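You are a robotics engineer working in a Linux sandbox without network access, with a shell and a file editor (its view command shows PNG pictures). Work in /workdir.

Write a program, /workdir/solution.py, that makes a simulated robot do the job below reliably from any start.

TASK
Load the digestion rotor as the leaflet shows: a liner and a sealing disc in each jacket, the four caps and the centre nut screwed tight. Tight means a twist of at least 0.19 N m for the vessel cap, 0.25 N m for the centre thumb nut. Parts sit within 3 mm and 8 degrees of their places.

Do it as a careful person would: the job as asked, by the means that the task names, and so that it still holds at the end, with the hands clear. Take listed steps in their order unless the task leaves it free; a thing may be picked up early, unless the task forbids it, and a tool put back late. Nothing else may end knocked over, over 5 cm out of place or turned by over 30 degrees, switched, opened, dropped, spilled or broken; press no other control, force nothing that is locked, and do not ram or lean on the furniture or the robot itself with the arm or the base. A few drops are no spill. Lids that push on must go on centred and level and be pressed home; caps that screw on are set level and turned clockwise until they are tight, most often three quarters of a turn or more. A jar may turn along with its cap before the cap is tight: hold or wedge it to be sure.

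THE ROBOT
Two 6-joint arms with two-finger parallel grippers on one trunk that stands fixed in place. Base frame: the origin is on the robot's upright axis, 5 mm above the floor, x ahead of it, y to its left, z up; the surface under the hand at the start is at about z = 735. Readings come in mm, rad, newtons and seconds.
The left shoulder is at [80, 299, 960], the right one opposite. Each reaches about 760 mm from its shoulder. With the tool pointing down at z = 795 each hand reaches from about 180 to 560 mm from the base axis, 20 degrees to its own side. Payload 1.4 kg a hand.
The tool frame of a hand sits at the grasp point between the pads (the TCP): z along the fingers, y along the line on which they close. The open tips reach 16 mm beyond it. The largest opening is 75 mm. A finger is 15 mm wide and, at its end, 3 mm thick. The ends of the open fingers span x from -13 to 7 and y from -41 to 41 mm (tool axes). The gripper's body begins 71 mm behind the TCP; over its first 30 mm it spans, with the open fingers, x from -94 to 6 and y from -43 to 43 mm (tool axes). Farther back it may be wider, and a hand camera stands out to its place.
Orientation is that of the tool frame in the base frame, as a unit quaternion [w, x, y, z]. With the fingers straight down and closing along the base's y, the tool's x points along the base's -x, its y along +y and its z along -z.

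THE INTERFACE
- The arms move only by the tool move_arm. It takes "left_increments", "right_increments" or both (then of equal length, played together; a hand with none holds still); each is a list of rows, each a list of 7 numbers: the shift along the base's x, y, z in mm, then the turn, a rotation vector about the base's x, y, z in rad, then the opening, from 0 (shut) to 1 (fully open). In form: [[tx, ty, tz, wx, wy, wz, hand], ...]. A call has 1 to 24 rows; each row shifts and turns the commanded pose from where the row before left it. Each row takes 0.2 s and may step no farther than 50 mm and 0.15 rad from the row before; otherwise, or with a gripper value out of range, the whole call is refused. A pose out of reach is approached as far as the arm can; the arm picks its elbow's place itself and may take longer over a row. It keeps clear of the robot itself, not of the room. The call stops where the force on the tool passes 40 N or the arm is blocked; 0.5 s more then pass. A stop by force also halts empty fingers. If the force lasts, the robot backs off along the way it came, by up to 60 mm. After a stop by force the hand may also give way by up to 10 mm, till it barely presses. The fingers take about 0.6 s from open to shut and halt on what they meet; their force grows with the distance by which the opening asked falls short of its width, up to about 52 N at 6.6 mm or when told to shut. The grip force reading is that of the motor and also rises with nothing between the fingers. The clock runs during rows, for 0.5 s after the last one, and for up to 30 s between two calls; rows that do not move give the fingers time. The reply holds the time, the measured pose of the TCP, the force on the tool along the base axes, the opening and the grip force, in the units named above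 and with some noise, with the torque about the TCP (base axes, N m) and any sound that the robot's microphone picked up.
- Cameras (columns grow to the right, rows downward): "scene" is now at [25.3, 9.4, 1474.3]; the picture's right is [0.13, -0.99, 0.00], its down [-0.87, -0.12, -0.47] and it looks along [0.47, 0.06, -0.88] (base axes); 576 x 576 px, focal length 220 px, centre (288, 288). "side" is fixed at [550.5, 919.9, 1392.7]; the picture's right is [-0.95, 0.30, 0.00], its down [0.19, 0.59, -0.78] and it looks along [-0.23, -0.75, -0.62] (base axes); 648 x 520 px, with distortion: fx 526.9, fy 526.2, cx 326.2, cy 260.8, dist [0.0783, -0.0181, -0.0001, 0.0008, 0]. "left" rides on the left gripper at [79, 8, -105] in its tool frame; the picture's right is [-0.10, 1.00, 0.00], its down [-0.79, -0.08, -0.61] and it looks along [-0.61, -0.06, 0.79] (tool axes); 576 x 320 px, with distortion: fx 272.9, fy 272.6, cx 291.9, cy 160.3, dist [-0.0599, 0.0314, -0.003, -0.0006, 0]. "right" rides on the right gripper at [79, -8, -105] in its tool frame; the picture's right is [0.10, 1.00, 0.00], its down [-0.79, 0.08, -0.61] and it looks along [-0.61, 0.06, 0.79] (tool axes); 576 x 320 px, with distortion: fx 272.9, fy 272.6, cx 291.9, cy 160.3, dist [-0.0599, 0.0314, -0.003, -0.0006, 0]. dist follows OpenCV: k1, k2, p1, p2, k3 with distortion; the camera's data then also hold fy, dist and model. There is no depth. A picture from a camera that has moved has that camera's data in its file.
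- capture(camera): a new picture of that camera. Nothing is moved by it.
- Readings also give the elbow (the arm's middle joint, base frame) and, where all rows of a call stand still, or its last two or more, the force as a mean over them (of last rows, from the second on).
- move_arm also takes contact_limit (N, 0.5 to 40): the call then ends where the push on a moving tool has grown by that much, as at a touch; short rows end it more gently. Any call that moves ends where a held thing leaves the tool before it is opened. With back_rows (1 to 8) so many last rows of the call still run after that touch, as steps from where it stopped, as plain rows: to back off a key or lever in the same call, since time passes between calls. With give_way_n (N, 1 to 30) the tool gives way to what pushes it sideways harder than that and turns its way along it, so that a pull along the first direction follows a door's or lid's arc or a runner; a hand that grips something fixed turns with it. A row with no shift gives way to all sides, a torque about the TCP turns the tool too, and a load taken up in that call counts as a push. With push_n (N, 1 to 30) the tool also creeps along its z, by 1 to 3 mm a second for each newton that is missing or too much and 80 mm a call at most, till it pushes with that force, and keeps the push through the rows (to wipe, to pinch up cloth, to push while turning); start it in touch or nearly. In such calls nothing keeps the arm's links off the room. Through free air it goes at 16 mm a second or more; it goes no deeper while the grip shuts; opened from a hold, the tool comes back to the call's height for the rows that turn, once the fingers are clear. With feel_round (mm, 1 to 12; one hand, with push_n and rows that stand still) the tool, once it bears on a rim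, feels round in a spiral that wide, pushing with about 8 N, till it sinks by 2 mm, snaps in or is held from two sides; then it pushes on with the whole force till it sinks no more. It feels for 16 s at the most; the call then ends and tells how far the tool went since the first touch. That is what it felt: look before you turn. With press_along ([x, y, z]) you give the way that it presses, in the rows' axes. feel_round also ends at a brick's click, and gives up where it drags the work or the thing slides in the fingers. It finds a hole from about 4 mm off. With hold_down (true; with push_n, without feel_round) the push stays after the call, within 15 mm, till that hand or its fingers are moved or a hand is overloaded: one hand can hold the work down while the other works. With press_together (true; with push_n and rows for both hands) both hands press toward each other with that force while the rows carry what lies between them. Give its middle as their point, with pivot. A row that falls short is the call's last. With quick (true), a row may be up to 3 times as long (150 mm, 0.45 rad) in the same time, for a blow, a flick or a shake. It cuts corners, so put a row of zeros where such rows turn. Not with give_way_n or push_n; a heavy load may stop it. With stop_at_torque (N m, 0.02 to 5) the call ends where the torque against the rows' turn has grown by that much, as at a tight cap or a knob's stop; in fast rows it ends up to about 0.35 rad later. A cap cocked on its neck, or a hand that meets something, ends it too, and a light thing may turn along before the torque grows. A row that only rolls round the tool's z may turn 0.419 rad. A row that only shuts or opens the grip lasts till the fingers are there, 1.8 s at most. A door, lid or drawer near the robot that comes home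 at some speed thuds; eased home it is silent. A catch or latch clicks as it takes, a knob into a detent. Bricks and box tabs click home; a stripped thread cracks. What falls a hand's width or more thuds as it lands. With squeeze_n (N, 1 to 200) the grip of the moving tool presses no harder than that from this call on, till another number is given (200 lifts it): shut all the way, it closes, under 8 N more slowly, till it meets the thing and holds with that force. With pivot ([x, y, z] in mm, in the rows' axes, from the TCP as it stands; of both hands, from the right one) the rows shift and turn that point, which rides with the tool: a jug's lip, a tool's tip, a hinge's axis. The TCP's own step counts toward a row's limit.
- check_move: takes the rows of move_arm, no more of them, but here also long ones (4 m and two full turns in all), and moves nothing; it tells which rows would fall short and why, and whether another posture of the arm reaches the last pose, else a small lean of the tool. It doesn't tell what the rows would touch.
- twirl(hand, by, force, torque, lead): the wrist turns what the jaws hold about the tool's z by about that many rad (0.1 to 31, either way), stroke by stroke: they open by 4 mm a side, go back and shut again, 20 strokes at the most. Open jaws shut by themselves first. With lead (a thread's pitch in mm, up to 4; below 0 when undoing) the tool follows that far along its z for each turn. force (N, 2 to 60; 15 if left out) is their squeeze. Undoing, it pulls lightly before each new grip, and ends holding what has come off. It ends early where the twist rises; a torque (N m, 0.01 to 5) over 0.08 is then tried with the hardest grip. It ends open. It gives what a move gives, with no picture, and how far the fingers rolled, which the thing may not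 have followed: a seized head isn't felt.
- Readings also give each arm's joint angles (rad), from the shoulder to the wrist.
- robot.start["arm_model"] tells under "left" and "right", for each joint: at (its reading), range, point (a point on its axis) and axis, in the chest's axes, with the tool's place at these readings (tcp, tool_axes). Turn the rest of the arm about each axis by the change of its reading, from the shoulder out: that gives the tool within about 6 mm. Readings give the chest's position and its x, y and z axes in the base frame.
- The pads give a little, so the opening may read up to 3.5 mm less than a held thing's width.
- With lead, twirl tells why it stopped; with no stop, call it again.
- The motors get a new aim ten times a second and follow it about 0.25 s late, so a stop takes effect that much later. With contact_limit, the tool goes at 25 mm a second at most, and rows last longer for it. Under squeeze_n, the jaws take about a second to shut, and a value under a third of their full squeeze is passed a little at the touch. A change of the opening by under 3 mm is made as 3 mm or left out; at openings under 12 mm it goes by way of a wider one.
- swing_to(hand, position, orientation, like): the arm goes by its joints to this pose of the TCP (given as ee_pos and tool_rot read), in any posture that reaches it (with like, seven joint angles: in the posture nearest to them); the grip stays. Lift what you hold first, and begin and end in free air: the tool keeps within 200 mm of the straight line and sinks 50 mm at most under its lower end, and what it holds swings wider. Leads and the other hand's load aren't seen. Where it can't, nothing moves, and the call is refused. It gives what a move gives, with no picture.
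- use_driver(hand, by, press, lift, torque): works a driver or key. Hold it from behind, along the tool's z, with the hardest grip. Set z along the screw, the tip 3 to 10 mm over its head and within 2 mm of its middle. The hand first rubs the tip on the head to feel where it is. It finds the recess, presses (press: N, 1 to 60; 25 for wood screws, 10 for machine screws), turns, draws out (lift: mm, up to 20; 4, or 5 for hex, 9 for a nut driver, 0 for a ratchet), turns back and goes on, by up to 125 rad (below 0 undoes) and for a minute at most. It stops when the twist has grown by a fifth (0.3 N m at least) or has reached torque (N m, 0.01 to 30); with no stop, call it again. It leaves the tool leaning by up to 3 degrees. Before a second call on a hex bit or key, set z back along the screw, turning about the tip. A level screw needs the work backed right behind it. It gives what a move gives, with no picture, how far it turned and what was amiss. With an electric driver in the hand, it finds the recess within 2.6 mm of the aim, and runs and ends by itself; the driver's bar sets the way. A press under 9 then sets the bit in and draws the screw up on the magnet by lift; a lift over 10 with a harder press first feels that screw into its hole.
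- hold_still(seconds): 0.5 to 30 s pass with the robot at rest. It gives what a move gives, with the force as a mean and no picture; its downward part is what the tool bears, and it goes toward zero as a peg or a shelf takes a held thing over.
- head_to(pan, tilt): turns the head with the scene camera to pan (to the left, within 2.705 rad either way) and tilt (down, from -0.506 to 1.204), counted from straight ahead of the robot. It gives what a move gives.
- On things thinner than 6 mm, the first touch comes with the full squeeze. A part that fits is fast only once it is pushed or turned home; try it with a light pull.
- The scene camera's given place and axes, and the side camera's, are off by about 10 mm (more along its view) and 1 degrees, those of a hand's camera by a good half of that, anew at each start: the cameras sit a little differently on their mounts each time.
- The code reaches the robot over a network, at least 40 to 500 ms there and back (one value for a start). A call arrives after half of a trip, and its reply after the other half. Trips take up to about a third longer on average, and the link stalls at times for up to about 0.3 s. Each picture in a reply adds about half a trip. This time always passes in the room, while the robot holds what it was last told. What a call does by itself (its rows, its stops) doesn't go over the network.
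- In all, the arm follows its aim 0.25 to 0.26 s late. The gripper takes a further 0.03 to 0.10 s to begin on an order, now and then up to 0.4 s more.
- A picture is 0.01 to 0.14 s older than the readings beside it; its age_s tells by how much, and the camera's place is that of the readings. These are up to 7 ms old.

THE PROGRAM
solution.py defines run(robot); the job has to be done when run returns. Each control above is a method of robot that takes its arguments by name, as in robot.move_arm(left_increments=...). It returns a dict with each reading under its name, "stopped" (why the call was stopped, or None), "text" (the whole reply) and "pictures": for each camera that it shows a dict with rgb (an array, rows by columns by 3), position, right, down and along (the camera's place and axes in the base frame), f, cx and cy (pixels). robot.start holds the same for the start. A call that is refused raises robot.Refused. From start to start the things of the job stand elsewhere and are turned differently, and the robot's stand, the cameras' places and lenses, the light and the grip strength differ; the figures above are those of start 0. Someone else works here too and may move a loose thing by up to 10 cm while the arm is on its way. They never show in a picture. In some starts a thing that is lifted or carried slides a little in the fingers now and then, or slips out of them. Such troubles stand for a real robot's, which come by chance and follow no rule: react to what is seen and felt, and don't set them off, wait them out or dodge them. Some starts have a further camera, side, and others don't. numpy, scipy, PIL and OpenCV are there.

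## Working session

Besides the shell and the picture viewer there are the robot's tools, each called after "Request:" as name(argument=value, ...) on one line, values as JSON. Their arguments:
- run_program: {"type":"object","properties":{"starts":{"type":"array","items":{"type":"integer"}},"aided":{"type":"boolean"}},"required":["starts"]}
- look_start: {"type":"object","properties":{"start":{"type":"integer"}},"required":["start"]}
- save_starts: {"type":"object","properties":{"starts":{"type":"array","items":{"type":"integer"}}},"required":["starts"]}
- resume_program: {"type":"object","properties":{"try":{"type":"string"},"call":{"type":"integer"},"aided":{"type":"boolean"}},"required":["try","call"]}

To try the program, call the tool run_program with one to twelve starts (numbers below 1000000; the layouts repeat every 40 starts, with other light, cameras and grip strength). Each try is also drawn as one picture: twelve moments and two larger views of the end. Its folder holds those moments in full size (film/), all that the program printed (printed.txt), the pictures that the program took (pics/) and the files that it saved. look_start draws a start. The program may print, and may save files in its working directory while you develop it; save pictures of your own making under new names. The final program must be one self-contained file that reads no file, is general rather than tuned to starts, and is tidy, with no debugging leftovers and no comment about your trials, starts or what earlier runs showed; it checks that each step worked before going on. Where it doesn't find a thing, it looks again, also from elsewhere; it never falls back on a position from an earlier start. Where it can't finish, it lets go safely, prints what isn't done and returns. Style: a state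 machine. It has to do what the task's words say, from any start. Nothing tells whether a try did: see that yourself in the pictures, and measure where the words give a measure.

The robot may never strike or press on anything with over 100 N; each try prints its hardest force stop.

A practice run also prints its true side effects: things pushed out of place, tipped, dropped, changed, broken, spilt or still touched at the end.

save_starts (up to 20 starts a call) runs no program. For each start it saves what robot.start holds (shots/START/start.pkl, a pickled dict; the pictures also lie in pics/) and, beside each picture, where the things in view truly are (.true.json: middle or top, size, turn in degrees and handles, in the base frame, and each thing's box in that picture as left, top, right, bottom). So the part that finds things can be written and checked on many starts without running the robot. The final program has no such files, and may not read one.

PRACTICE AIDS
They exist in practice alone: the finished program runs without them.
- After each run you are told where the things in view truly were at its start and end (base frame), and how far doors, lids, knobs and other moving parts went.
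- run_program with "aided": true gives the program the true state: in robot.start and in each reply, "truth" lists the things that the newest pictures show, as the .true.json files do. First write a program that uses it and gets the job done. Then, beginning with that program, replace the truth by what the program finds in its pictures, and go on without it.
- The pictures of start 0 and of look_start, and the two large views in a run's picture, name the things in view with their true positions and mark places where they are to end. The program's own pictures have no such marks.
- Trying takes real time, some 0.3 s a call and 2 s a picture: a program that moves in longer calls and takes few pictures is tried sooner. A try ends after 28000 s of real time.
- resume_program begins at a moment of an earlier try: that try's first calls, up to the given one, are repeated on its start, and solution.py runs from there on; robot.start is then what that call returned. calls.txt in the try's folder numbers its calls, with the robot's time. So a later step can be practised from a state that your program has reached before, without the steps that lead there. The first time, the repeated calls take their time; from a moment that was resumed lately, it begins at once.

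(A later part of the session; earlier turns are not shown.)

```bash
cd /workdir && sed -n 1,330p src/80_job.py
```

```text
# ---------------------------------------------------------------- the job

# A place for one part: the thing that takes it, and the foot of the seated part in that thing's frame.
Seat = namedtuple('Seat', 'kind base foot')
Thread = namedtuple('Thread', 'angle length torque')
SKEWS = (0.0, 0.8, -0.8)     # directions to look from, counted from the line between the shoulder and the thing
THREADS = {CAP.name: Thread(6 * PI, 7.5, 0.19), NUT.name: Thread(12.16 * PI, 7.6, 0.25)}


class Job:
    """The state machine: each state is a method that returns the next state."""

    def __init__(self, robot):
        self.robot, self.world = robot, World(robot.start)
        self.arms = {}
        self.arms.update({side: Arm(robot, self.world, side, self.arms) for side in SIDES})
        self.arm = self.arms['left']
        self.plan = None
        self.tight = set()
        self.turned = 0.0           # how far the cap or nut in work has been turned
        self.found = 0              # how many things the last search left located
        self.setbacks = Counter()   # by part and state
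        self.failed = []            # plans that did not work, and where the part was then

    def run(self):
        state = self.survey
        while state:
            try:
                state = state()
            except (Stopped, self.robot.Refused) as trouble:
                print('A move did not go through:', trouble)
                state = self.recover if self.may_retry(None, 'move', 40) else \
                    self.finish if self.may_retry(None, 'finish', 3) else self.report

    # ---- looking

    def use(self, side):
        if side != self.arm.side:
            self.arm.park()
        self.arm = self.arms[side]
        return self.arm

    def glance(self):
        return self.world.observe('scene', self.robot.capture(camera='scene')['pictures']['scene'])

    def overview(self):
        for arm in self.arms.values():
            arm.park()
        return self.glance()

    def look_at(self, target, skew=0.0, sides=None):
        sides = sides or sorted(SIDES, key=lambda side: side != self.arm.side)
        side, q = viewing_angles(self.world, sides, target, skew)
        if side is None:
            return None
        arm = self.use(side)
        arm.gap = FULL_GAP
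        arm.travel(q)
        return arm.look()

    def look_past(self, p, R):
        """Look at the rotor from beside this pose, at which the held shield would hide it."""
        arm, obstacles = self.arm, Obstacles(self.world)
        places, shape = (p + 120 * R[:, 1], p - 120 * R[:, 1]), np.vstack([hand_points(arm.tool.gap), carried_points(arm.held())])
        costs = [posture_cost(arm.tool, place, R, shape, obstacles, 0) + 0.02 * apart(place, arm.tool.pose()[0]) for place in places]
        if min(costs) < math.inf:
            arm.reach(places[np.argmin(costs)], R)
            arm.look()

    def dismiss(self, part):
        self.world.dismissed += [] if part.certain else [(part.kind, part.centre())]
        part.parent = None

    def lose(self, part):
        """Note that a part has fallen or toppled at about its place."""
        self.world.falls[part.kind.name] = part.centre()
        part.put(None, *part.pose(), np.zeros(6))

    def find_in(self, view):
        """Find missing parts in a view, and look more closely at those that may be something else."""
        world = self.world
        for _ in range(30):
            world.find_missing(view)
            part = next((part for part in world.parts if part.parent is world.bench and not part.certain), None)
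            if part is None:
                break
            view = self.look_at(part.centre(), SKEWS[world.dismissals(part.kind, part.centre()) % 3])
            if not part.certain:
                self.dismiss(part)

    # ---- planning

    def may_retry(self, part, step, limit):
        self.setbacks[part, step] += 1
        return self.setbacks[part, step] <= limit

    def note_failure(self):
        self.failed.append((self.plan, self.plan.part.centre()))

    def failures(self, part, within=math.inf):
        return [plan for plan, place in self.failed if plan.part is part and apart(place, part.centre()) < within]

    def taking_costs(self, part):
        costs = bench_costs(self.world, part, grip_place(part)) + 3 * len(self.failures(part, 20))
        for plan in self.failures(part):
            likeness = np.exp(-(wrap(YAWS - plan.yaw) / 0.5) ** 2 - ((TILTS[:, None] - plan.tilt) / 0.3) ** 2)
            costs[SIDES.index(plan.side)] += 3 * likeness
        return costs

    def seated(self, kind, base=None):
        return [part for part in self.world.parts
                if part.kind is kind and isinstance(part.parent, Thing) and base in (None, part.parent)]

    def slack(self):
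        return [part for part in self.seated(CAP) + self.seated(NUT) if part not in self.tight]

    def open_seats(self, kind):
        rotor = self.world.rotor
        if kind is JACKET:
            return [Seat(kind, rotor, socket + up(kind.seat)) for socket in SOCKETS
                    if all(apart(socket, jacket.p) > 20 for jacket in self.seated(JACKET))]
        bases, floor = ([rotor], 0) if kind.count == 1 else (self.seated(JACKET), JACKET.seat)
        return [Seat(kind, base, up(kind.seat - floor)) for base in bases if not self.seated(kind, base)]

    def around(self, kind, base):
        """The obstacles for a hand that works on a part of this kind: all but the stack that the part is on."""
        stack = [part for part in self.world.loose(kind) if part.perched()]
        if base is not self.world.rotor:
            stack += [base] + [part for part in self.world.parts if part.parent is base]
        elif kind is not JACKET:
            stack += [base] + self.seated(kind)
        return Obstacles(self.world, stack)

    @staticmethod
    def place_of(seat):
        p, R = seat.base.pose()
        mouth = p + R @ (seat.foot + up(seat.kind.entry - seat.kind.seat))
        return mouth - up(seat.kind.entry - seat.kind.seat)

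    def make_plan(self, parts, seats):
        """The cheapest way to bring one of the upright parts to one of the seats, if need be by way of the bench."""
        world, kind = self.world, parts[0].kind
        taking = [self.taking_costs(part) for part in parts]
        putting = [posture_costs(world, self.place_of(seat) + up(kind.grip), release_gap(kind),
                                 self.around(kind, seat.base), kind.entry - kind.seat + 22) + low_view(kind) for seat in seats]
        plans = []
        for part, take in zip(parts, taking):
            turn = bearing(world.rotor.R[:, 0]) - bearing(part.R[:, 0]) if part.flats_known else None
            for seat, put in zip(seats, putting):
                cost, side, tilt, yaw = best_pair(take, put, turn)
                plans.append(Plan(cost + (side != self.arm.side), part, side, tilt, yaw, seat))
        if min(plan.cost for plan in plans) > 6:
            part, take = min(zip(parts, taking), key=lambda pair: pair[1].min())
            plans.append(plan_relay(world, part, take, putting))
        return cheapest(plans)

    def plan_aside(self, part):
        return plan_relay(self.world, part, self.taking_costs(part), [low_view(part.kind)[None]])

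    def plan_ahead(self):
        """How to bring out, while there is still room, a part that the loaded rotor would shut in."""
        world, (middle, _) = self.world, self.world.rotor.pose()
        loaded = Obstacles(world, world.parts, [(*middle[:2], SHIELD.radius, middle[2] + SHIELD.seat)])
        for part in world.parts:
            if part.parent is world.bench and part.upright() and apart(part.p, middle) < 300 and \
                    posture_costs(world, grip_place(part), pick_gap(part.kind), loaded, HOVER).min() > 15:
                plan = self.plan_aside(part)
                plan = plan if plan.cost < DRAG_COST else cheapest([plan, plan_dragging(world, part)])
                if plan.cost < math.inf and self.may_retry(part, 'ahead', 6):
                    return plan
        return NO_PLAN

    def plan_taking(self, parts):
        """How to seat one of the parts, or else how to stand one up."""
        upright = [part for part in parts if part.upright()]
        plans = [self.make_plan(upright, self.open_seats(parts[0].kind))] if upright else []
        if cheapest(plans).cost > DRAG_COST:
            plans += [plan_righting(self.world, part, 7 * len(self.failures(part, 20)), self.setbacks[part, 'laid'])
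                      for part in parts if part not in upright]
        return cheapest(plans)

    def plan_clearing(self, part):
        """How to set aside a neighbour that is in the way of taking a part."""
        bench = self.world.bench
        neighbours = [other for other in self.world.parts if other is not part and other.parent is bench and
                      other.upright() and apart(other.p, part.centre()) < other.kind.radius + other.kind.height + 45]
        plans = [self.plan_aside(other) for other in neighbours if self.setbacks[other, 'set down'] < 3]
        plan = cheapest([plan._replace(cost=0.3 * plan.cost + 0.1 * apart(plan.part.p, part.centre())) for plan in plans if plan.part])
        if plan.cost == math.inf:
            return NO_PLAN
        for other in neighbours:
            other.parent = None
        onward = self.plan_taking([part]).cost
        for other in neighbours:
            other.parent = bench
        return plan._replace(cost=plan.cost + onward)

    def plan_step(self, kind):
        """How to take the next part of a kind, or else how to make room for that."""
        parts = [part for part in self.world.loose(kind)
                 if len(self.failures(part)) < 10 and self.setbacks[part, 'set down'] < 25]
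        parts = [part for part in parts if part.perched()] or parts
        plans = [self.plan_taking(parts)] if parts else []
        if cheapest(plans).cost > 20:
            plans += [self.plan_clearing(part) for part in parts]
        if cheapest(plans).cost > DRAG_COST:
            plans += [plan_dragging(self.world, part, 4 * self.setbacks[part, 'drag'])
                      for part in parts if part.p[2] < 50 and self.setbacks[part, 'drag'] < 8]
        return cheapest(plans)

    def upright_tilt(self):
        """The tilt of the tool at which its part is upright."""
        axis = self.arm.held().R[:, 2]
        return math.atan2(-axis[0], -axis[2])

    def holding_pose(self, foot, yaw):
        """The pose of the tool, at this yaw, that holds its part upright with the foot there."""
        part, R = self.arm.held(), tool_axes(yaw, self.upright_tilt())
        R = swing(R @ part.R[:, 2], up(1)) @ R
        return foot - R @ part.p, R

    def leaving_pose(self, spot, R):
        """The pose of the tool, with these axes, at which its part touches the bench with its middle over a spot."""
        part = self.arm.held()
        axis = R @ part.R[:, 2]
        return spot + up(extent(part.kind, -axis[2])) - axis * part.kind.height / 2 - R @ part.p, R

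    def plan_leaving(self):
        """A spot and the tool's axes to leave its part with: as planned, or else upright, or else as it was taken."""
        world, plan, part = self.world, self.plan, self.arm.held()
        spots = ([] if plan.spot is None else [plan.spot]) + free_spots(world, part, 12)
        ways = ([plan.laying] if plan.laying else []) + [(None, self.upright_tilt()), (None, plan.tilt)]
        obstacles, shape = Obstacles(world), hand_points(pick_gap(part.kind))
        least, best = math.inf, (np.r_[part.centre()[:2], world.bench.p[2]], self.arm.tool.pose()[1])
        for rank, ((wanted, tilt), spot) in enumerate(itertools.product(ways, spots)):
            for slack, yaw in grid(SLACKS, YAWS) if least > 2 * rank + 10 else []:
                R = tool_axes(yaw, tilt + slack)
                cost = posture_cost(self.arm.tool, *self.leaving_pose(spot, R), shape, obstacles, HOVER)
                cost += 2 * rank + SLACK_COST * abs(slack) + (0 if wanted is None else 8 * abs(wrap(yaw - wanted)))
                if cost < least:
                    least, best = cost, (spot, R)
        return best

    def matching_yaw(self, yaw):
        """The nearest yaw of the tool at which a held jacket's flats match the sockets'."""
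        part = self.arm.held()
        if part.kind is not JACKET or not self.plan.seat:
            return yaw
        flats = self.holding_pose(np.zeros(3), yaw)[1] @ part.R[:, 0]
        return yaw + wrap(bearing(self.world.rotor.R[:, 0]) - bearing(flats), PI / 3)

    def best_holding_yaw(self, foot, obstacles, rise):
        shape = hand_points(release_gap(self.arm.held().kind))
        yaws = {round(wrap(self.matching_yaw(yaw)), 4) for yaw in YAWS}
        cost, yaw = min((posture_cost(self.arm.tool, *self.holding_pose(foot, yaw), shape, obstacles, rise), yaw)
                        for yaw in yaws)
        return yaw if cost < math.inf else None

    def over_seat(self, height):
        """The pose that holds the part over its seat; after two misses the aim is varied in a spiral."""
        misses = self.setbacks[self.plan.part, 'insert']
        shift = rz(2.4 * misses) @ [1.5 * math.sqrt(max(0, misses - 1)), 0, height]
        return self.holding_pose(self.place_of(self.plan.seat) + shift, self.matching_yaw(self.plan.yaw))

    def height_over_seat(self):
        return self.plan.part.pose()[0][2] - self.place_of(self.plan.seat)[2]

    def touched_rotor(self, hard=1.0):
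        self.world.rotor.loosen(hard * np.array([.5, .5, 0, 0, 0, .01]))

    def misfit(self, foot, allowed):
        """Look at the part just let go: how far it is from sitting level with its foot there. None if it is gone."""
        world, part, base = self.world, self.plan.part, self.plan.seat.base
        R, misfit = rz(bearing(part.pose_in(base)[1][:, 0])), 0.0
        part.put(world.bench, *part.pose_in(world.bench), [3, 3, 4, .06, .06, .05])
        view = self.arm.look()
        world.find_seated(view, part, base, foot, R)
        if part.seen_in is view:
            p, axes = part.pose_in(base)
            misfit = max(p[2] - foot[2], 22 * lean(axes), 0.4 * apart(p, foot))
        if misfit < allowed:
            part.put(base, foot, R, [.3, .3, .1, 0, 0, .02] if base is world.rotor else np.zeros(6))
        return misfit if part.seen_in is view or not world.gone(view, part) else None

    def take_back(self, lost=False):
        """Count a part that does not sit in its seat as loose, or as lost."""
        part, bench = self.plan.part, self.world.bench
        part.put(bench, *part.pose_in(bench), [2, 2, 2, .05, .05, .05])
        if lost:
            self.lose(part)
        self.note_failure()
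        return self.choose

    def give_up(self, kind):
        """Forget the loose parts of a kind, of which none can be taken, and search for others."""
        world = self.world
        world.falls.setdefault(kind.name, world.rotor.p)
        world.dismissed = 3 * [(kind, part.centre()) for part in world.loose(kind)]
        for part in world.loose(kind):
            part.parent = None
        self.failed.clear()
        return self.search

    def turn(self, target):
        """Turn the seated cap or nut stroke by stroke until it has been turned so far clockwise in all.

        True if the twist has stopped the hand twice running before that."""
        part, seat, kind = self.plan.part, self.plan.seat, self.plan.part.kind
        thread, sense, stops = THREADS[kind.name], np.sign(target - self.turned), 0
        lowest = self.place_of(seat) + up(kind.grip - thread.length)
        costs = posture_costs(self.world, lowest, release_gap(kind), self.around(kind, seat.base), 35)
        side, tilt, low, high = best_stroke(costs, self.arm.side)
        arm, middle = self.use(side), (low + high) / 2

        def pose(yaw, rise=0.0):
            R = tool_axes(yaw, tilt)
            return grip_place(part) + up(rise - 1) - R @ GRIP_POINT, R

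        def arc(start, end, step, rise=0.0):
            yaws = np.linspace(start, end, math.ceil(abs(end - start) / step) + 1)[1:]
            path = [arm.tool.solve(*pose(yaw, rise)) for yaw in yaws]
            if any(q is None for q in path):
                raise Stopped('the stroke is out of reach')
            return path

        def yaw_now():
            return middle + wrap(tool_yaw(arm.tool.pose()[1]) - middle)

        arm.gap = release_gap(kind)
        arm.reach(*pose(middle, 28))
```

```bash
cd /workdir && sed -n 331,660p src/80_job.py
```

```text
        arm.look()
        if arm.off_by(*pose(middle, 28), GRIP_POINT) > 20:
            raise Stopped('the rotor has moved')
        arm.settle(*pose(middle, 28), GRIP_POINT, 3.5)
        arm.glide((*pose(middle), 6))
        while stops < 2 and sense * (target - self.turned) > 0:
            start, end = middle + sense * (high - middle) * np.array([not stops, -1])
            arm.follow(arc(yaw_now(), start, 0.3), quick=True)
            self.touched_rotor(1 + 4 * stops)
            arm.look()
            arm.settle(*pose(start), GRIP_POINT, 2.5)
            arm.grip(0)
            start = yaw_now()
            brisk = 0 if stops else thread.angle - 1 - self.turned
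            slow_from = end if sense < 0 else max(end, start - max(0.08, brisk))
            try:
                arm.follow(arc(start, slow_from, 0.22, -1.5 * sense) + arc(slow_from, end, 0.04, -1.5), free=False,
                           quick=True, stop_at_torque=thread.torque + (0.05 if sense > 0 else 0.5))
                stops = 0
            except Stopped:
                stops = stops + 1 if abs(start - yaw_now()) < 0.35 or sense > 0 and self.turned > thread.angle + 1 else 1
            self.turned += start - yaw_now()
            part.p = seat.foot - up(thread.length * np.clip(self.turned / thread.angle, 0, 1))
            arm.grip(release_gap(kind))
        arm.rise(30)
        self.touched_rotor(5)
        return stops == 2

    def abandon(self):
        """Note that the plan did not work, and get the hand free for another."""
        self.note_failure()
        if self.arm.held():
            self.plan.part.flats_known = False
            return self.set_down
        self.arm.rise(HOVER)
        return self.choose

    # ---- states

    def survey(self):
        """Find everything from above, then learn each arm's errors by looking at the rotor."""
        world = self.world
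        for side in SIDES:
            world.fit_fingers(world.view(side, self.robot.start['pictures'][side]))
        view = self.overview()
        world.find_bench(view)
        world.find_missing(view)
        world.clutter = Clutter(world, view)
        for spot in grid((420, 560, 280), (0, 180, -180, 360, -360), [world.bench.p[2] + 30]):
            if world.rotor.parent is None:
                self.look_at(spot)
        if world.rotor.parent is None:
            return self.finish
        for side in ('right', 'left'):
            for skew in (0.8, -0.8):
                self.look_at(world.rotor.pose()[0] + up(30), skew, [side])
        return self.search

    def search(self):
        """Look for what is missing from the head, then from the hands till every spot of the bench has been seen."""
        world = self.world
        for _ in range(6):
            dismissed, view = len(world.dismissed), self.overview()
            self.find_in(view)
            if len(world.dismissed) == dismissed:
                break
        spots = 30 * np.unique(np.rint(world.spots / 30), axis=0) + world.bench.p + up(10)
        for thing in world.located():
            spots = spots[norm(spots[:, :2] - thing.centre()[:2]) > thing.kind.radius + 12]
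        unlikely = 400.0 * world.plainly_shown(view, spots) + 10 * np.maximum(0, CHEST_PLATE[1][0] - spots[:, 0]) + \
            (norm(spots[:, :2] - self.plan.part.centre()[:2]) if self.plan else spots[:, 0] - spots[:, 1] / 4)
        spots, skew = spots[np.argsort(unlikely)], SKEWS[self.setbacks[None, 'search'] % 3]
        while len(spots) and world.missing():
            view = self.look_at(spots[0], skew)
            seen = world.plainly_shown(view, spots) | (norm(spots - spots[0]) < 45) if view else np.arange(len(spots)) == 0
            spots = spots[~seen]
            self.find_in(view)
        self.found = len(world.located())
        return self.choose

    def choose(self):
        """Take the leaflet's next step."""
        world = self.world
        self.glance()
        if len(world.located()) < self.found:
            return self.search
        kind = next((kind for kind in LEAFLET_ORDER if self.open_seats(kind)), None)
        plan = self.plan_ahead() if kind is JACKET and not self.seated(JACKET) else NO_PLAN
        plan = plan if plan.cost < math.inf else self.plan_step(kind)
        if plan.cost == math.inf:
            return self.give_up(kind) if kind and self.may_retry(None, 'search', 4) else self.finish
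        self.plan = plan
        if plan.dragging is not None:
            return self.drag
        return self.inspect if kind is JACKET and plan.seat and not plan.part.flats_known else self.approach

    def drag(self):
        """Set the shut fingertips on the part and draw it along the bench."""
        plan, part, (offset, R) = self.plan, self.plan.part, self.plan.dragging
        arm = self.use(plan.side)
        self.setbacks[part, 'drag'] += 1
        arm.gap, step = DRAG_GAP, (plan.spot - top_of(part)) / 5
        arm.reach(top_of(part) + offset + up(25), R)
        part.loosen([2, 2, 0, 0, 0, 0])
        arm.look()
        if part.parent is None or arm.off_by(top_of(part) + offset + up(25), R, GRIP_POINT) > 15:
            return self.choose
        start = top_of(part) + offset
        arm.settle(start + up(9), R, GRIP_POINT, 2)
        arm.glide((start - up(9), R, 4), free=False)
        for count in range(1, 6):
            arm.glide((start + count * step - up(9), R, 4), free=False)
            part.put(self.world.bench, part.p + step / 2, part.R, [6, 6, .2, .003, .003, .1])
            view = arm.look()
            if part.seen_in is not view or apart(arm.tool.pose()[0], top_of(part) + offset) > 6:
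                break
        part.flats_known = False
        arm.rise(HOVER)
        arm.look()
        return self.choose

    def inspect(self):
        """See how the jacket's foot is turned, and plan the grasp accordingly."""
        jacket = self.plan.part
        for skew in SKEWS:
            if jacket.parent and not jacket.flats_known:
                view = self.look_at(jacket.pose()[0] + up(20), skew, [self.plan.side])
                if view and jacket.seen_in is view:
                    self.world.find_flats(view, jacket)
        if jacket.parent:
            self.plan = self.make_plan([jacket], self.open_seats(JACKET))
        return self.approach if jacket.parent and self.plan.cost < math.inf else self.choose

    def approach(self):
        """Bring the open hand over the part and look at it closely."""
        plan, part = self.plan, self.plan.part
        arm = self.use(plan.side)
        expected, R = grip_place(part), tool_axes(plan.yaw, plan.tilt, plan.bank)
        arm.gap = pick_gap(part.kind)
        arm.reach(expected + up(HOVER) - R @ GRIP_POINT, R)
        part.loosen([2, 2, 0, 0, 0, 0])
        view = arm.look()
        if part.seen_in is view and self.world.find_ends(view, part):
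            return self.choose if self.may_retry(part, 'ends', 8) else self.abandon()
        if part.seen_in is view and apart(grip_place(part), expected) < 12:
            return self.grasp
        self.note_failure()
        if part.seen_in is not view and self.world.showing(view, part)[1] > 0.4:
            self.dismiss(part)
            self.find_in(view)
        return self.choose

    def grasp(self):
        """Lower the fingers round the part, shut them, check the width between them, and lift."""
        arm, part, kind = self.arm, self.plan.part, self.plan.part.kind
        expected, R = grip_place(part), tool_axes(self.plan.yaw, self.plan.tilt, self.plan.bank)
        arm.glide((expected + up(24) - R @ GRIP_POINT, R, 10), (expected - R @ GRIP_POINT, R, 6))
        view = arm.look()
        part.parent = self.world.bench      # from so low down, something else may hide it
        if arm.off_by(grip_place(part) - R @ GRIP_POINT, R, GRIP_POINT) > 10:
            return self.abandon()
        if kind is JACKET and part.seen_in is view:
            self.world.find_flats(view, part)
        arm.settle(grip_place(part) - R @ GRIP_POINT, R, GRIP_POINT, 1.8)
        arm.grip(0)
        if abs(arm.tool.gap - kind.width) > 4:
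            arm.grip(pick_gap(kind))
            return self.abandon()
        p, axes = part.pose_in(arm.tool)
        held, axes = (p + axes[:, 2] * kind.grip) * [1, 0, 1], swing(axes[:, 2], axes[:, 2] * [1, 0, 1]) @ axes
        part.put(arm.tool, held - axes[:, 2] * kind.grip, axes, [1, .4, 1, .012, .015, .02], GRIP_POINT)
        arm.rise(40)
        self.setbacks[part, 'insert'] = self.setbacks[part, 'align'] = 0
        return self.carry if self.plan.seat else self.set_down

    def set_down(self):
        """Put the held part on a free spot, to take it again in a better way."""
        arm, part, (spot, R) = self.arm, self.arm.held(), self.plan_leaving()
        self.plan = self.plan._replace(seat=None)
        self.setbacks[part, 'set down'] += 1
        arm.reach(*self.leaving_pose(spot + up(30), R))
        arm.look()
        arm.glide((*self.leaving_pose(spot + up(8), R), 10), (*self.leaving_pose(spot - up(2), R), 3), free=False)
        middle, (foot, axes) = part.centre() * [1, 1, 0], resting_pose(part.kind, part.pose()[1])
        arm.grip(pick_gap(part.kind))
        part.put(self.world.bench, middle + foot, axes, [3, 3, .2, .003, .003, .1])
        self.setbacks[part, 'laid'] += not part.upright()
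        arm.rise(HOVER)
        view = arm.look()
        if not part.parent or part.seen_in is not view and not part.upright():
            self.lose(part)
        return self.choose

    def carry(self):
        arm, seat, kind = self.arm, self.plan.seat, self.plan.part.kind
        rise = kind.entry - kind.seat + 22
        yaw = self.best_holding_yaw(self.place_of(seat), self.around(kind, seat.base), rise)
        if yaw is None:
            return self.set_down
        self.plan = self.plan._replace(yaw=yaw)
        if kind is SHIELD:
            self.look_past(*self.over_seat(rise))
        arm.reach(*self.over_seat(rise))
        return self.align

    def align(self):
        """Look at the held part and its seat together, and bring the one just over the other."""
        arm, part = self.arm, self.plan.part
        height = part.kind.entry - part.kind.seat + 5
        for count in range(4):
            view = arm.look()
            if not self.world.find_held(view, part):
                return self.abandon()
            if part.kind is JACKET and not part.flats_known:
                self.world.find_flats(view, part)
            if arm.off_by(*self.over_seat(self.height_over_seat()), np.array([-50, 0, -100])) > 20:
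                return self.carry if self.may_retry(part, 'align', 8) else self.abandon()
            if count and arm.off_by(*self.over_seat(height), part.p) < 1.3:
                break
            arm.settle(*self.over_seat(height), part.p, 1.3)
        return self.insert

    def insert(self):
        """Lower the part into its seat; if it does not go in, aim again. A jacket is twisted till its flats match."""
        arm, part = self.arm, self.plan.part
        entry, keyed = part.kind.entry - part.kind.seat, part.kind is JACKET
        home, tries = min(0.6 * entry, 7), 3 * part.flats_known if keyed else 30 if part.kind is SHIELD else 6
        arm.glide((*self.over_seat(max(-4, entry - 11)), 2.5), free=False)
        if keyed or entry > 8 and self.height_over_seat() < entry - 4.5:
            arm.glide((*self.over_seat(-3), 6), free=False)
        for twist in (0.05, 0.05, 0.05, -0.2, -0.05, -0.05, 0.15):
            if keyed and self.height_over_seat() > home:
                part.R = part.R @ rz(twist)
                arm.glide((*self.over_seat(-3), 6), free=False)
        self.touched_rotor()
        if self.height_over_seat() < home:
            if part.kind is SHIELD:
                self.world.rotor.p = part.pose()[0] * [1, 1, 0]
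                self.touched_rotor(10)
            return self.release
        arm.rise(entry + 9 - self.height_over_seat(), 6)
        return self.align if self.may_retry(part, 'insert', tries) else self.abandon()

    def release(self):
        arm, part = self.arm, self.plan.part
        arm.grip(part.kind.width + 3.5)
        arm.grip(release_gap(part.kind))
        part.put(self.world.bench, *part.pose_in(self.world.bench), [2, 2, 2, .05, .05, .05])
        arm.rise(30)
        return self.check

    def check(self):
        """See that the part sits in its seat; a cap or the nut may stand a little proud until its thread catches."""
        threaded = self.plan.part.kind.name in THREADS
        allowed, self.turned = 3.4 if threaded else 2.4, 0.0
        misfit = self.misfit(self.plan.seat.foot, allowed)
        if misfit is None or misfit >= allowed:
            return self.take_back(lost=misfit is None)
        return self.screw if threaded else self.choose

    def screw(self):
        """Turn a cap or the nut until it is tight, and see that it has gone down its thread."""
        thread = THREADS[self.plan.part.kind.name]
        stopped = self.turn(thread.angle + 20)
        allowed = 5.0 if self.turned > thread.angle - 2 else 2.4
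        misfit = self.misfit(self.plan.seat.foot - up(thread.length), allowed)
        if misfit is None:
            return self.take_back(lost=True)
        if not stopped or misfit >= allowed:
            return self.unscrew
        self.tight.add(self.plan.part)
        return self.choose

    def unscrew(self):
        """Undo a cap or nut that has jammed or not caught, to set it on afresh."""
        self.turned = min(self.turned, THREADS[self.plan.part.kind.name].angle)
        return self.finish if self.turn(-3) else self.take_back()

    def recover(self):
        """After a move has ended early, back away and find out how things stand."""
        arm, plan, part = self.arm, self.plan, self.arm.held()
        self.touched_rotor(5)
        if part and not arm.empty():
            arm.rise(40)
            return self.carry if plan.seat and self.may_retry(part, 'align', 8) else self.abandon()
        if part:
            self.lose(part)
        arm.grip(min(FULL_GAP, max(arm.gap, release_gap(plan.part.kind) if plan else 0)))
        if part and plan.seat and apart(part.p, self.place_of(plan.seat)) < 8:
            arm.rise(15)
            return self.check
        arm.rise(40)
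        if plan and plan.part in self.slack():
            return self.screw
        if plan and not part:
            self.note_failure()
        return self.choose

    def finish(self):
        """Put down what is held and take the hands away."""
        if self.arm.held():
            self.set_down()
        for arm in self.arms.values():
            arm.park()
        return self.report

    def report(self):
        undone = ['%d x %s not in place' % (kind.count - len(self.seated(kind)), kind.name)
                  for kind in LEAFLET_ORDER if len(self.seated(kind)) < kind.count]
        undone += ['a %s not tight' % part.kind.name for part in self.slack()]
        print('Not done: ' + ', '.join(undone) if undone else 'The rotor is loaded; the caps and the nut are tight.')


def run(robot):
    Job(robot).run()
```

```bash
cd /workdir && cat src/60_plan.py src/70_arm.py
```

```text
# ---------------------------------------------------------------- keeping clear

class Clutter:
    """Whatever else stands on the bench, as far as a view from the head shows it."""
    STEP, CORNER, SHAPE = 8.0, np.array([60.0, -960.0, 0.0]), (120, 240, 44)

    def __init__(self, world, view):
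        self.bench = world.bench
        smooth = cv2.GaussianBlur(view.rgb, (0, 0), 1.0) + 6
        light, warmth = smooth[..., 1], np.log(smooth[..., 0] / smooth[..., 2])
        known = view.mask_of(world.located(), 10)
        other = ((light < 78) | (light > 172) | (abs(warmth + 0.19) > 0.17)) & (known < 0.5)
        floor = (light > 150) & (warmth < 0.04)
        heights = np.arange(self.SHAPE[2]) * self.STEP
        cells = self.CORNER + self.bench.p + self.STEP * grid(*map(np.arange, self.SHAPE[:2]), [0])
        standing = np.flatnonzero(view.sample(other.astype(np.float32), view.project(cells)) > 0.5)
        pixels = view.project(cells[standing, None] + heights[:, None] * up(1))
        filled = np.where(heights < 100, view.sample(other.astype(np.float32), pixels, 1.0),
                          view.sample((other & ~floor).astype(np.float32), pixels, 1.0)) > 0.5
        solid = np.zeros((len(cells), len(heights)), bool)
        solid[standing] = (np.cumsum(~filled, 1) <= heights / 60) & filled
        solid = ndimage.binary_opening(solid.reshape(self.SHAPE), np.ones((2, 2, 1)))
        self.field = self.STEP * (ndimage.distance_transform_edt(~solid) - ndimage.distance_transform_edt(solid))

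    def distances(self, points):
        cells = np.clip(np.rint((points - self.bench.p - self.CORNER) / self.STEP), 0, np.array(self.SHAPE) - 1)
        return self.field[tuple(cells.astype(int).T)]


class Obstacles:
    """The things as upright columns, with the bench, the robot's chest plate and the clutter."""

    def __init__(self, world, without=(), more=()):
        self.bench_z, self.clutter = world.bench.p[2], world.clutter
        columns = [*BODY_COLUMNS, *more]
        for thing in world.located():
            if thing in without or isinstance(thing.parent, Tool):
                continue
            (p, R), kind = thing.pose(), thing.kind
            if kind in (ROTOR, SHIELD):
                columns += [(*(p + R @ solid.at)[:2], solid.radius, p[2] + solid.top) for solid in kind.solids]
            else:
                shares = (0.5,) if abs(R[2, 2]) > 0.98 else (0.2, 0.5, 0.8)
                columns += [(*(p + R[:, 2] * kind.height * share)[:2], kind.radius, top_of(thing)[2]) for share in shares]
        self.columns = np.array(columns, float)

    def clearance(self, points):
        """Distance from the nearest of the points to the nearest thing, up to 60 mm."""
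        low, high = points.min(0), points.max(0)
        x, y, radius, top = self.columns.T
        near = (np.hypot(x - np.clip(x, low[0], high[0]), y - np.clip(y, low[1], high[1])) < radius + 60) & (top + 60 > low[2])
        if not near.any():
            return 60.0
        points = points[points[:, 2] < top[near].max() + 60]
        beside = np.hypot(points[:, :1] - x[near], points[:, 1:2] - y[near]) - radius[near]
        above = points[:, 2:] - top[near]
        return min(60.0, np.where((beside > 0) & (above > 0), np.hypot(beside, above), np.maximum(beside, above)).min())

    def room(self, points):
        """Distances to the things, the chest plate, the bench and the clutter."""
        return np.array([self.clearance(points), (abs(points) - CHEST_PLATE[1]).max(1).min(),
                         points[:, 2].min() - self.bench_z, self.clutter.distances(points).min() if self.clutter else 60.0])


def carried_points(part):
    """Points on a held part, in the tool frame."""
    rims = [circle(solid.radius, z, 24 if solid.radius > 40 else 10) for solid in part.kind.solids
            for z in np.linspace(solid.bottom, solid.top, 2 + int((solid.top - solid.bottom) / 15))]
    rims += [circle(radius, 0, 16) for radius in np.arange(12, part.kind.radius - 15, 16)]
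    return np.vstack(rims) @ part.R.T + part.p


def between(a, b, shift, turn):
    """Joint angles from a to b, without a, in steps that move the TCP no more than this."""
    poses = [forward(q) for q in np.linspace(a, b, 7)]
    pace = max(max(norm(p1 - p0) / shift, norm(rotv(R1 @ R0.T)) / turn) for (p0, R0), (p1, R1) in zip(poses, poses[1:]))
    count = max(1, math.ceil(max(6 * pace, abs(b - a).max() / (2 * turn))))
    return list(np.linspace(a, b, count + 1)[1:])


def route(tool, goal, shape, obstacles):
    """Corners, in joint angles, of a way to the goal that keeps the hand and its load clear."""
    start, margin = tool.q, np.array([30.0, 30.0, 30.0, 20.0])

    def place(q):
        p, R = tool.pose_at(q)
        return shape @ R.T + p

    def raised(q, height):
        p, R = tool.pose_at(q)
        rise = max(0.0, obstacles.bench_z + height - p[2])
        straight = tool.solve(p + up(rise), R)
        if joint_margin(straight) > 0.05 and abs(straight - q).max() < 0.8:
            return straight
        return q - np.eye(6)[1] * rise / max(300.0, apart(p, ARM_BASE[tool.side]))

    ends = [(place(q), obstacles.room(place(q))) for q in (start, goal)]

    def shortfall(corners, enough):
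        worst = 0.0
        for a, b in zip([start] + corners, corners):
            for q in between(a, b, 14, 0.12):
                points = place(q)
                needed = np.min([margin] + [room - 3 + 0.15 * norm(points[0] - end[0]) for end, room in ends], 0)
                worst = max(worst, ((needed - obstacles.room(points)) * [1, 1, 1, 0.4]).max())
                if worst >= enough:
                    return worst
        return worst

    ways = [[goal]] + [[raised(start, height), raised(goal, height), goal] for height in range(110, 400, 35)]
    chance = np.random.default_rng(0)
    for height in np.tile([180, 240, 300], 8):
        a, b = raised(start, height), raised(goal, height)
        detour = (a + b) / 2 + [0, -0.2, 0.2, 0, 0, 0] + chance.normal(0, 0.2, 6)
        ways.append([a, np.clip(detour, JOINT_LOW + 0.1, JOINT_HIGH - 0.1), b, goal])
    best, least = None, math.inf
    for corners in ways:
        lacking = shortfall(corners, least)
        if lacking < least:
            best, least = corners, lacking
        if least < 3:
            break
    return best


# ---------------------------------------------------------------- choosing grasps

YAW_STEP = PI / 24
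YAWS = np.arange(48) * YAW_STEP
TILTS = np.r_[-0.6, -0.4, -0.2, np.arange(12) * 0.1]
HOVER = 42.0
DRAG_GAP, DRAG_COST = 3.0, 25.0
SLACKS, SLACK_COST = (0, -0.1, 0.1, -0.2, 0.2), 25.0    # a part let go this far off its resting lean settles by itself
SIGHT_LINE = np.linspace([79, 0, -105], [12, 0, 5], 10)

# The hand, tilt and yaw to take a part by, and its seat or else a spot on the bench.
# laying: the tool's yaw and tilt at that spot, if the part cannot be stood upright there.
# dragging: the tool's pose from the part's top, if the part is not lifted but drawn there.
# bank: how far the tool is turned about the axis of a lying part to take it.
Plan = namedtuple('Plan', 'cost part side tilt yaw seat spot laying dragging bank', defaults=(None,) * 8 + (0.0,))
NO_PLAN = Plan(math.inf)


def cheapest(plans):
    return min(plans, key=lambda plan: plan.cost, default=NO_PLAN)


def pick_gap(kind):
    return kind.width + 20


def release_gap(kind):
    return kind.width + 10


def low_view(kind):
    """The cost of each tilt at which the hand's camera hardly sees the held part's foot and its seat."""
    return lack(0.5 if kind.height > 50 else 0.65, TILTS[:, None], 0.12)


def grip_place(part):
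    """The point of a part that is to come between the fingertips."""
    (p, R), kind = part.pose(), part.kind
    return p + R[:, 2] * (kind.grip if R[2, 2] > -0.7 else max(kind.body.bottom + 0.5, kind.height / 2))


def lack(value, wanted, scale):
    return (np.maximum(0, wanted - value) / scale) ** 2


def posture_cost(tool, p, R, shape, obstacles, rise):
    """How awkward it is to come straight down by the rise to this pose; infinite if it cannot be done."""
    q = tool.solve(p, R)
    if joint_margin(q) < 0.03:
        return math.inf
    margin = min(joint_margin(q), joint_margin(tool.solve(p + up(rise), R)))
    if margin < 0.03:
        return math.inf
    points = shape @ R.T + p
    things, plate, bench, clutter = obstacles.room(points)
    least = min(things, points[shape[:, 2] < -30, 2].min() - obstacles.bench_z)
    if least < 2.5 or plate < -4 or bench < -1:
        return math.inf
    blind = (obstacles.room(SIGHT_LINE @ R.T + p)[:2] < 6) @ [2, 12]
    return lack(least, 16, 5) + lack(plate, 16, 5) + min(12, lack(clutter, 16, 8)) + blind + \
        lack(margin, 0.25, 0.12) + lack(q[2], 1.0, 0.35) + 0.5 * q[4] ** 4 + 0.15 * q[5] ** 2 + 10 * tool.trouble_at(q)


def posture_costs(world, place, gap, obstacles, rise, tilts=TILTS, yaws=YAWS, bank=0.0, ahead=0.0):
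    """The cost of having a place, or a point so far ahead of it, between the fingertips, by hand, tilt and yaw."""
    costs, shape = np.full((2, len(tilts), len(yaws)), math.inf), hand_points(gap)
    for s, t, y in np.ndindex(costs.shape):
        point = place + ahead * rz(yaws[y])[:, 0]
        offset = point - ARM_BASE[SIDES[s]]
        if norm(offset[:2]) < 560 + 290 * math.hypot(tilts[t], bank) and abs(wrap(yaws[y] - bearing(offset))) < 2.6:
            R = tool_axes(yaws[y], tilts[t], bank)
            costs[s, t, y] = posture_cost(world.tools[SIDES[s]], point - R @ GRIP_POINT, R, shape, obstacles, rise)
    return costs


def best_pair(taking, putting, turn=None):
    """Cheapest hand, tilt and yaw to take a part by; turn is what it must be turned by, up to sixths of a turn."""
    if turn is None:
        later = putting.min(2, keepdims=True)
    else:
        first, sixth = math.floor(turn / YAW_STEP), len(YAWS) // 6
        putting = np.maximum(putting, np.roll(putting, -1, 2))
        later = np.min([np.roll(putting, -first - sixth * k, 2) for k in range(6)], 0)
    total = taking + later + 4 * (TILTS[:, None] - 0.4) ** 2
    s, t, y = np.unravel_index(total.argmin(), total.shape)
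    return total.min(), SIDES[s], TILTS[t], YAWS[y]


def free_spots(world, part, count):
    """A few places of the bench, well apart and best first, where the part may be set down."""
    spots = grid(np.arange(250, 620, 15), np.arange(-480, 481, 15), [world.bench.p[2]])
    spots = spots[world.from_edge(spots) > 55 + part.kind.radius]
    x, y, radius, _ = Obstacles(world, [part]).columns.T
    space = np.minimum((np.hypot(spots[:, :1] - x, spots[:, 1:2] - y) - radius).min(1), world.clutter.distances(spots))
    space = space - part.kind.radius
    remote = np.hypot(spots[:, 0] - 350, spots[:, 1]) + 4 * np.maximum(0, 310 - spots[:, 0])
    merit = np.where(space > 25, np.minimum(space, 70) - 0.1 * remote, -math.inf)
    chosen = []
    while len(chosen) < count and merit.max() > -math.inf:
        chosen.append(spots[merit.argmax()])
        merit[norm(spots - chosen[-1]) < 90] = -math.inf
    return chosen


def bench_costs(world, part, point, *angles):
    return posture_costs(world, point, pick_gap(part.kind), Obstacles(world, [part]), HOVER, *angles)


def plan_relay(world, part, taking, putting):
    """How to set a part down where it can be taken again for one of its seats."""
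    plans = []
    for spot in free_spots(world, part, 5):
        relay = bench_costs(world, part, spot + up(part.kind.grip))
        cost, side, tilt, yaw = best_pair(taking, relay)
        onward = min(best_pair(relay, put)[0] for put in putting)
        plans.append(Plan(cost + onward + 4, part, side, tilt, yaw, spot=spot))
    return cheapest(plans)


def plan_righting(world, part, handicap, laid):
    """How to stand a fallen part up, or else how to lay it so that this can be done next; it has been laid so often."""
    kind, R, step = part.kind, part.pose()[1], PI / 32
    tilts, yaws, inverted = np.arange(-11, 14) * step, YAWS[::2], R[2, 2] < -0.7
    first_yaws = yaws if inverted else bearing(R[:, 2]) + np.array([0, PI])
    banks = np.zeros(1) if inverted else np.arange(-4, 5) * 0.12
    taking = np.array([bench_costs(world, part, grip_place(part), tilts, first_yaws, bank) + 25 * bank ** 2 for bank in banks])
    banks, taking, plans = banks[taking.argmin(0)], taking.min(0) + handicap, []
    lowering = lean(R) - (PI / 2 if inverted else kind.lying)

    def after(costs, turn):
        """The costs of letting go when the tool has been tilted on by about this much, by the tilt that it began with."""
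        costs = np.pad(costs, ((0, 0), (1, 1), (0, 0)), constant_values=math.inf)
        return np.min([costs.take(np.arange(len(tilts)) + 1 + round((turn + slack) / step), 1, mode='clip') +
                       SLACK_COST * abs(slack) for slack in SLACKS], 0)

    for spot in free_spots(world, part, 5):
        # The sense is 1 where the part's top points ahead of the hand, and -1 where it points back.
        standing = bench_costs(world, part, spot + up(kind.grip), tilts, yaws).min(2, keepdims=True)
        flat = {sense: bench_costs(world, part, spot + up(kind.radius), tilts, yaws, 0, sense * (kind.grip - kind.height / 2))
                for sense in (1, -1)}
        again = {sense: (flat[sense] + after(standing, sense * kind.lying)).min((0, 1)) for sense in flat}
        detour = 4 + laid * (3 + 2 * (apart(spot, part.centre()) < 60))
        for way, sense in enumerate(flat):
            raising = after(standing, sense * lean(R))
            laying = after(flat[sense], sense * lowering) + np.minimum(again[sense], np.roll(again[-sense], len(yaws) // 2))
            for s, t, y in np.argwhere(taking < math.inf):
                if inverted or y == way:
                    plan = Plan(taking[s, t, y], part, SIDES[s], tilts[t], first_yaws[y], None, spot, bank=banks[s, t, y])
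                    plans += [plan._replace(cost=plan.cost + raising[s, t, 0]),
                              plan._replace(cost=plan.cost + laying[s, t].min() + detour,
                                            laying=(yaws[laying[s, t].argmin()], tilts[t] + sense * lowering))]
    return cheapest(plans)


def top_of(part):
    return part.centre() + up(extent(part.kind, part.pose()[1][2, 2]))


def plan_dragging(world, part, handicap=0):
    """How to draw a part that the fingers cannot get round to a better spot, with the shut fingertips on its top."""
    obstacles, shape, top = Obstacles(world, [part]), hand_points(DRAG_GAP), top_of(part)
    fingers, best = shape[shape[:, 2] > -30], NO_PLAN

    def awkwardness(spot, side):
        track = np.linspace(top, spot, 4)[1:] * [1, 1, 0] + world.bench.p
        space = min(*obstacles.room(track)[[0, 1, 3]], world.from_edge(track)[-1]) - part.kind.radius
        return apart(spot, ARM_BASE[side] + [300, 0, 0]) + lack(space, 25, 3)

    for side, tool in world.tools.items():
        spots = sorted(((awkwardness(spot, side), spot) for spot in top + circle(60, 0, 16)), key=lambda pair: pair[0])[:3]
        for skew, tilt, roll in grid((-0.5, -0.2, 0, 0.2, 0.5), np.arange(-14, 28) * 0.05, np.arange(-12, 13) * 0.16):
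            R = tool_axes(bearing(top - ARM_BASE[side]) + skew, tilt) @ rz(roll)
            heights = fingers @ R[2]
            tip = fingers[heights < heights.min() + 2].mean(0)
            if tip[2] < 10 or posture_cost(tool, top - R @ tip, R, shape, obstacles, 25) >= best.cost:
                continue
            for effort, spot in spots:
                for share in (0.5, 0.25, 0):    # a part drawn by its far side does not tip over
                    offset = unit(top - spot) * share * part.kind.solids[-1].radius - R @ tip
                    first, last = (posture_cost(tool, point + offset, R, shape, obstacles, 25) for point in (top, spot))
                    cost = first + 0.3 * last + abs(tilt) + 30 * (0.5 - share) + 0.1 * (effort - spots[0][0])
                    if cost < best.cost:
                        best = Plan(cost, part, side, tilt, tool_yaw(R), spot=spot, dragging=(offset, R))
    return best._replace(cost=best.cost + DRAG_COST + handicap)


def longest_run(flags):
    """First index and length of the longest run of true flags round a circle."""
    best, length = (0, 0), 0
    for index, flag in enumerate(np.tile(flags, 2)):
        length = length + 1 if flag else 0
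        if length > best[1]:
            best = (index - length + 1, length)
    return best


def best_stroke(costs, side):
    """The hand, the tilt and the range of yaws with which to turn something about the vertical."""
    choices = []
    for limit in (7, 15, 40):
        for s, t in np.ndindex(costs.shape[:2]):
            first, count = longest_run(costs[s, t] < limit)
            if count > 2:
                cost = 60 / (count - 1) + 0.4 * np.roll(costs[s, t], -first)[:count].mean() + 0.5 * (SIDES[s] != side) + limit
                choices.append((cost, SIDES[s], TILTS[t], first * YAW_STEP, (first + count - 1) * YAW_STEP))
    if not choices:
        raise Stopped('there is no room to turn the hand')
    return min(choices)[1:]


def viewing_angles(world, sides, target, skew):
    """A hand and its joint angles to look at a point, past the fingertips, from a safe distance."""
    obstacles, sight, shape = Obstacles(world), np.array([-0.36, 0.0, 0.93]), hand_points(FULL_GAP)
    choices = grid(range(len(sides)), np.arange(-4, 5) * 0.4, np.arange(-5, 4) * 0.2 + 0.1, (270, 320, 380))
    costs = abs(choices - [0, skew, 0.3, 270]) @ [0.7, 1, 1.5, 0.006]
    for index, turn, tilt, distance in choices[np.argsort(costs)]:
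        side = sides[int(index)]
        R = tool_axes(bearing(target - ARM_BASE[side]) + turn, tilt)
        p = target - R @ (distance * sight + world.cameras[side].p)
        q, line = world.tools[side].solve(p, R), target - np.linspace(110, distance, 8)[:, None] * (R @ sight)
        if joint_margin(q) > 0.08 and world.tools[side].trouble_at(q) < 0.2 and \
                (obstacles.room(shape @ R.T + p) > [45, 45, 120, 30]).all() and (obstacles.room(line)[:2] > [0, 35]).all():
            return side, q
    return None, None


# ---------------------------------------------------------------- moving

class Stopped(Exception):
    """A move ended early."""


def friction(q):
    """How far each joint comes to rest behind its aim."""
    return ([3.5, 5.5, 4.7, 5.8, 4.6, 3.3] + abs(gravity_load(q)) * [0, .85, .6, .3, .5, 0]) * 1e-3


class Arm:
    """Moves one arm along joint angles, aiming ahead of each joint by what its friction holds back."""
    BIAS_DOUBT = np.diag(np.square([2, 2, 2, .012, .012, .012]))

    def __init__(self, robot, world, side, arms):
        self.robot, self.world, self.side, self.arms, self.tool = robot, world, side, arms, world.tools[side]
        self.given_mount = world.cameras[side].mean()
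        self.rest = np.array([0.9 if side == 'left' else -0.9, -0.1, 1.6, 1.3, 0.0, 0.0])
        self.gap = FULL_GAP
        self.restart(robot.start)

    def restart(self, reply):
        """At the start and after any stop, the robot aims both arms at about where they are."""
        self.aim = self.command = read_angles(self.side, reply)
        self.sent = forward(self.command)
        self.bias, self.bias_doubt = np.r_[up(2), 0, 0, 0], self.BIAS_DOUBT    # a shift and turn added to each pose sent

    def held(self):
        return next((part for part in self.world.parts if part.parent is self.tool), None)

    def empty(self):
        return self.tool.gap < 15

    def read(self, q):
        self.tool.move(q, np.tanh((self.command - q) / 0.002))

    def send(self, commands, gap=None, **options):
        """Aim the motors at joint angles, a row each or more where a step is long; then move the fingers."""
        pace, commands = 3 if options.get('quick') else 1, list(np.clip(commands, JOINT_LOW, JOINT_HIGH))
        steps = [(q, self.gap) for a, b in zip([self.command] + commands, commands)
                 for q in between(a, b, 40 * pace, 0.125 * pace)]
        steps += [] if gap is None else [(commands[-1], gap)]
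        for first in range(0, len(steps), 24):
            rows = []
            for self.command, self.gap in steps[first:first + 24]:
                (p0, R0), (p, R) = self.sent, forward(self.command)
                self.sent = p, R = p + self.bias[:3], R @ rotm(self.bias[3:])
                rows.append([round(float(value), 6) for value in (*(p - p0), *rotv(R @ R0.T), self.gap / FULL_GAP)])
            reply = self.robot.move_arm(**{self.side + '_increments': rows}, **options)
            stopped = reply['stopped'] or 'out of reach' in reply['text'] and 'a row fell short'
            for arm in self.arms.values() if stopped else []:
                arm.restart(reply)
            self.tool.gap = reply[self.side + '_finger_gap']
            self.read(read_angles(self.side, reply))
            twisted = reply[self.side + '_wrist_torque'][2] > options.get('stop_at_torque', math.inf) + 0.08
            slipped = self.gap == 0 and self.empty()
            if stopped or twisted or slipped:
                self.aim = self.tool.q
                self.tool.barred += [] if options or slipped else [commands[-1]]
                raise Stopped(stopped or ('the twist is high' if twisted else 'there is nothing between the fingers'))

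    def follow(self, path, free=True, **options):
        """Go through the joint angles. In free air, learn from where the tool comes to rest."""
        path = np.array(path)
        self.aim = path[-1]
        path = np.where(abs(path - self.tool.q).max(0) < 0.002, self.tool.q, path)
        commands, heading, last = [], np.zeros(6), self.tool.q
        for q in path:
            moved = abs(q - last) > 0.0015
            heading, last = np.where(moved, np.sign(q - last), heading), np.where(moved, q, last)
            commands.append(q + friction(q) * heading)
        speed = abs(np.diff([self.tool.q, *path], axis=0)[-2:]).max()
        self.send(commands, **options)
        if free:
            self.learn_bias(math.hypot(0.0025, 0.06 * speed))

    def learn_bias(self, scatter):
        """Each joint comes to rest within about the scatter; what is left over is the bias."""
        (p, R), (at, axes), joints = forward(self.aim), forward(self.tool.q), jacobian(self.tool.q)
        if norm(p - at) > 25:
            raise Stopped('the arm is held back')
        joints[3:] = axes.T @ joints[3:]
        gain = self.bias_doubt @ np.linalg.inv(self.bias_doubt + scatter ** 2 * joints @ joints.T + 0.1 * self.BIAS_DOUBT)
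        limit = np.array([4, 4, 4, .012, .012, .012])
        self.bias = np.clip(self.bias + np.clip(gain @ np.r_[p - at, rotv(axes.T @ R)], -limit, limit), -3 * limit, 3 * limit)
        self.bias_doubt = self.bias_doubt - gain @ self.bias_doubt + 0.02 * self.BIAS_DOUBT

    def travel(self, goal):
        """Go to joint angles through free air."""
        held = self.held()
        shape = hand_points(max(self.gap, self.tool.gap))[::2]
        shape = np.vstack([shape, carried_points(held)]) if held else shape
        path = [self.tool.q]
        for corner in route(self.tool, goal, shape, Obstacles(self.world)):
            path += between(path[-1], corner, 34, 0.11)
        self.follow(path[1:-1] + [(path[-2] + 3 * goal) / 4, goal])

    def reach(self, p, R):
        goal = self.tool.solve(p, R)
        if joint_margin(goal) <= 0:
            raise Stopped('the pose is out of reach')
        self.travel(goal)

    def glide(self, *legs, free=True):
        """Go along straight lines; each leg is a place, its axes and the length of a row."""
        path, (p0, R0) = [], self.tool.pose_at(self.aim)
        for p, R, step in legs:
            turn = rotv(R @ R0.T)
            count = max(1, math.ceil(max(norm(p - p0), 150 * norm(turn)) / step))
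            path += [self.tool.solve(p0 + (p - p0) * k / count, rotm(turn * k / count) @ R0) for k in range(1, count + 1)]
            p0, R0 = p, R
        path = [q for q in path if joint_margin(q) > 0]
        if path:
            self.follow(self.allow_for_play(path), free)

    def allow_for_play(self, path):
        """The readings at which the joints, coming from where they are, are truly on the path."""
        slack = self.tool.errors[2]
        ahead = np.array(path) - self.tool.q - slack * self.tool.play
        return path - slack * np.where(abs(ahead) > 0.002, np.sign(ahead), self.tool.play)

    def rise(self, height, step=12.0):
        p, R = self.tool.pose()
        self.aim = self.tool.q + self.tool.errors[2] * self.tool.play
        self.glide((p + up(min(height, 10)), R, 5), (p + up(height), R, step))

    def off_by(self, p, R, point):
        """How far a point of the tool frame is from where this pose would put it; height counts for less."""
        at, axes = self.tool.pose()
        return norm((at + axes @ point - p - R @ point) * [1, 1, 0.7])

    def settle(self, p, R, point, tolerance):
        for allowed in tolerance * np.array([1, 1, 1.4, 1.8]):
            if self.off_by(p, R, point) > allowed:
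                self.glide((p, R, 5))

    def grip(self, gap):
        """Move the fingers, with the motors aimed where the joints are."""
        self.send([self.tool.q], gap)

    def park(self):
        if abs(self.tool.q - self.rest).max() > 0.1:
            self.travel(self.rest)

    def look(self):
        picture = self.robot.capture(camera=self.side)['pictures'][self.side]
        eye, axes = picture_pose(picture)
        R = axes @ self.given_mount[1].T
        q = inverse(eye - R @ self.given_mount[0] - ARM_BASE[self.side], R)
        if q is not None and abs(q - self.tool.q).max() < 0.05:
            self.read(q)
        return self.world.observe(self.side, picture)
```

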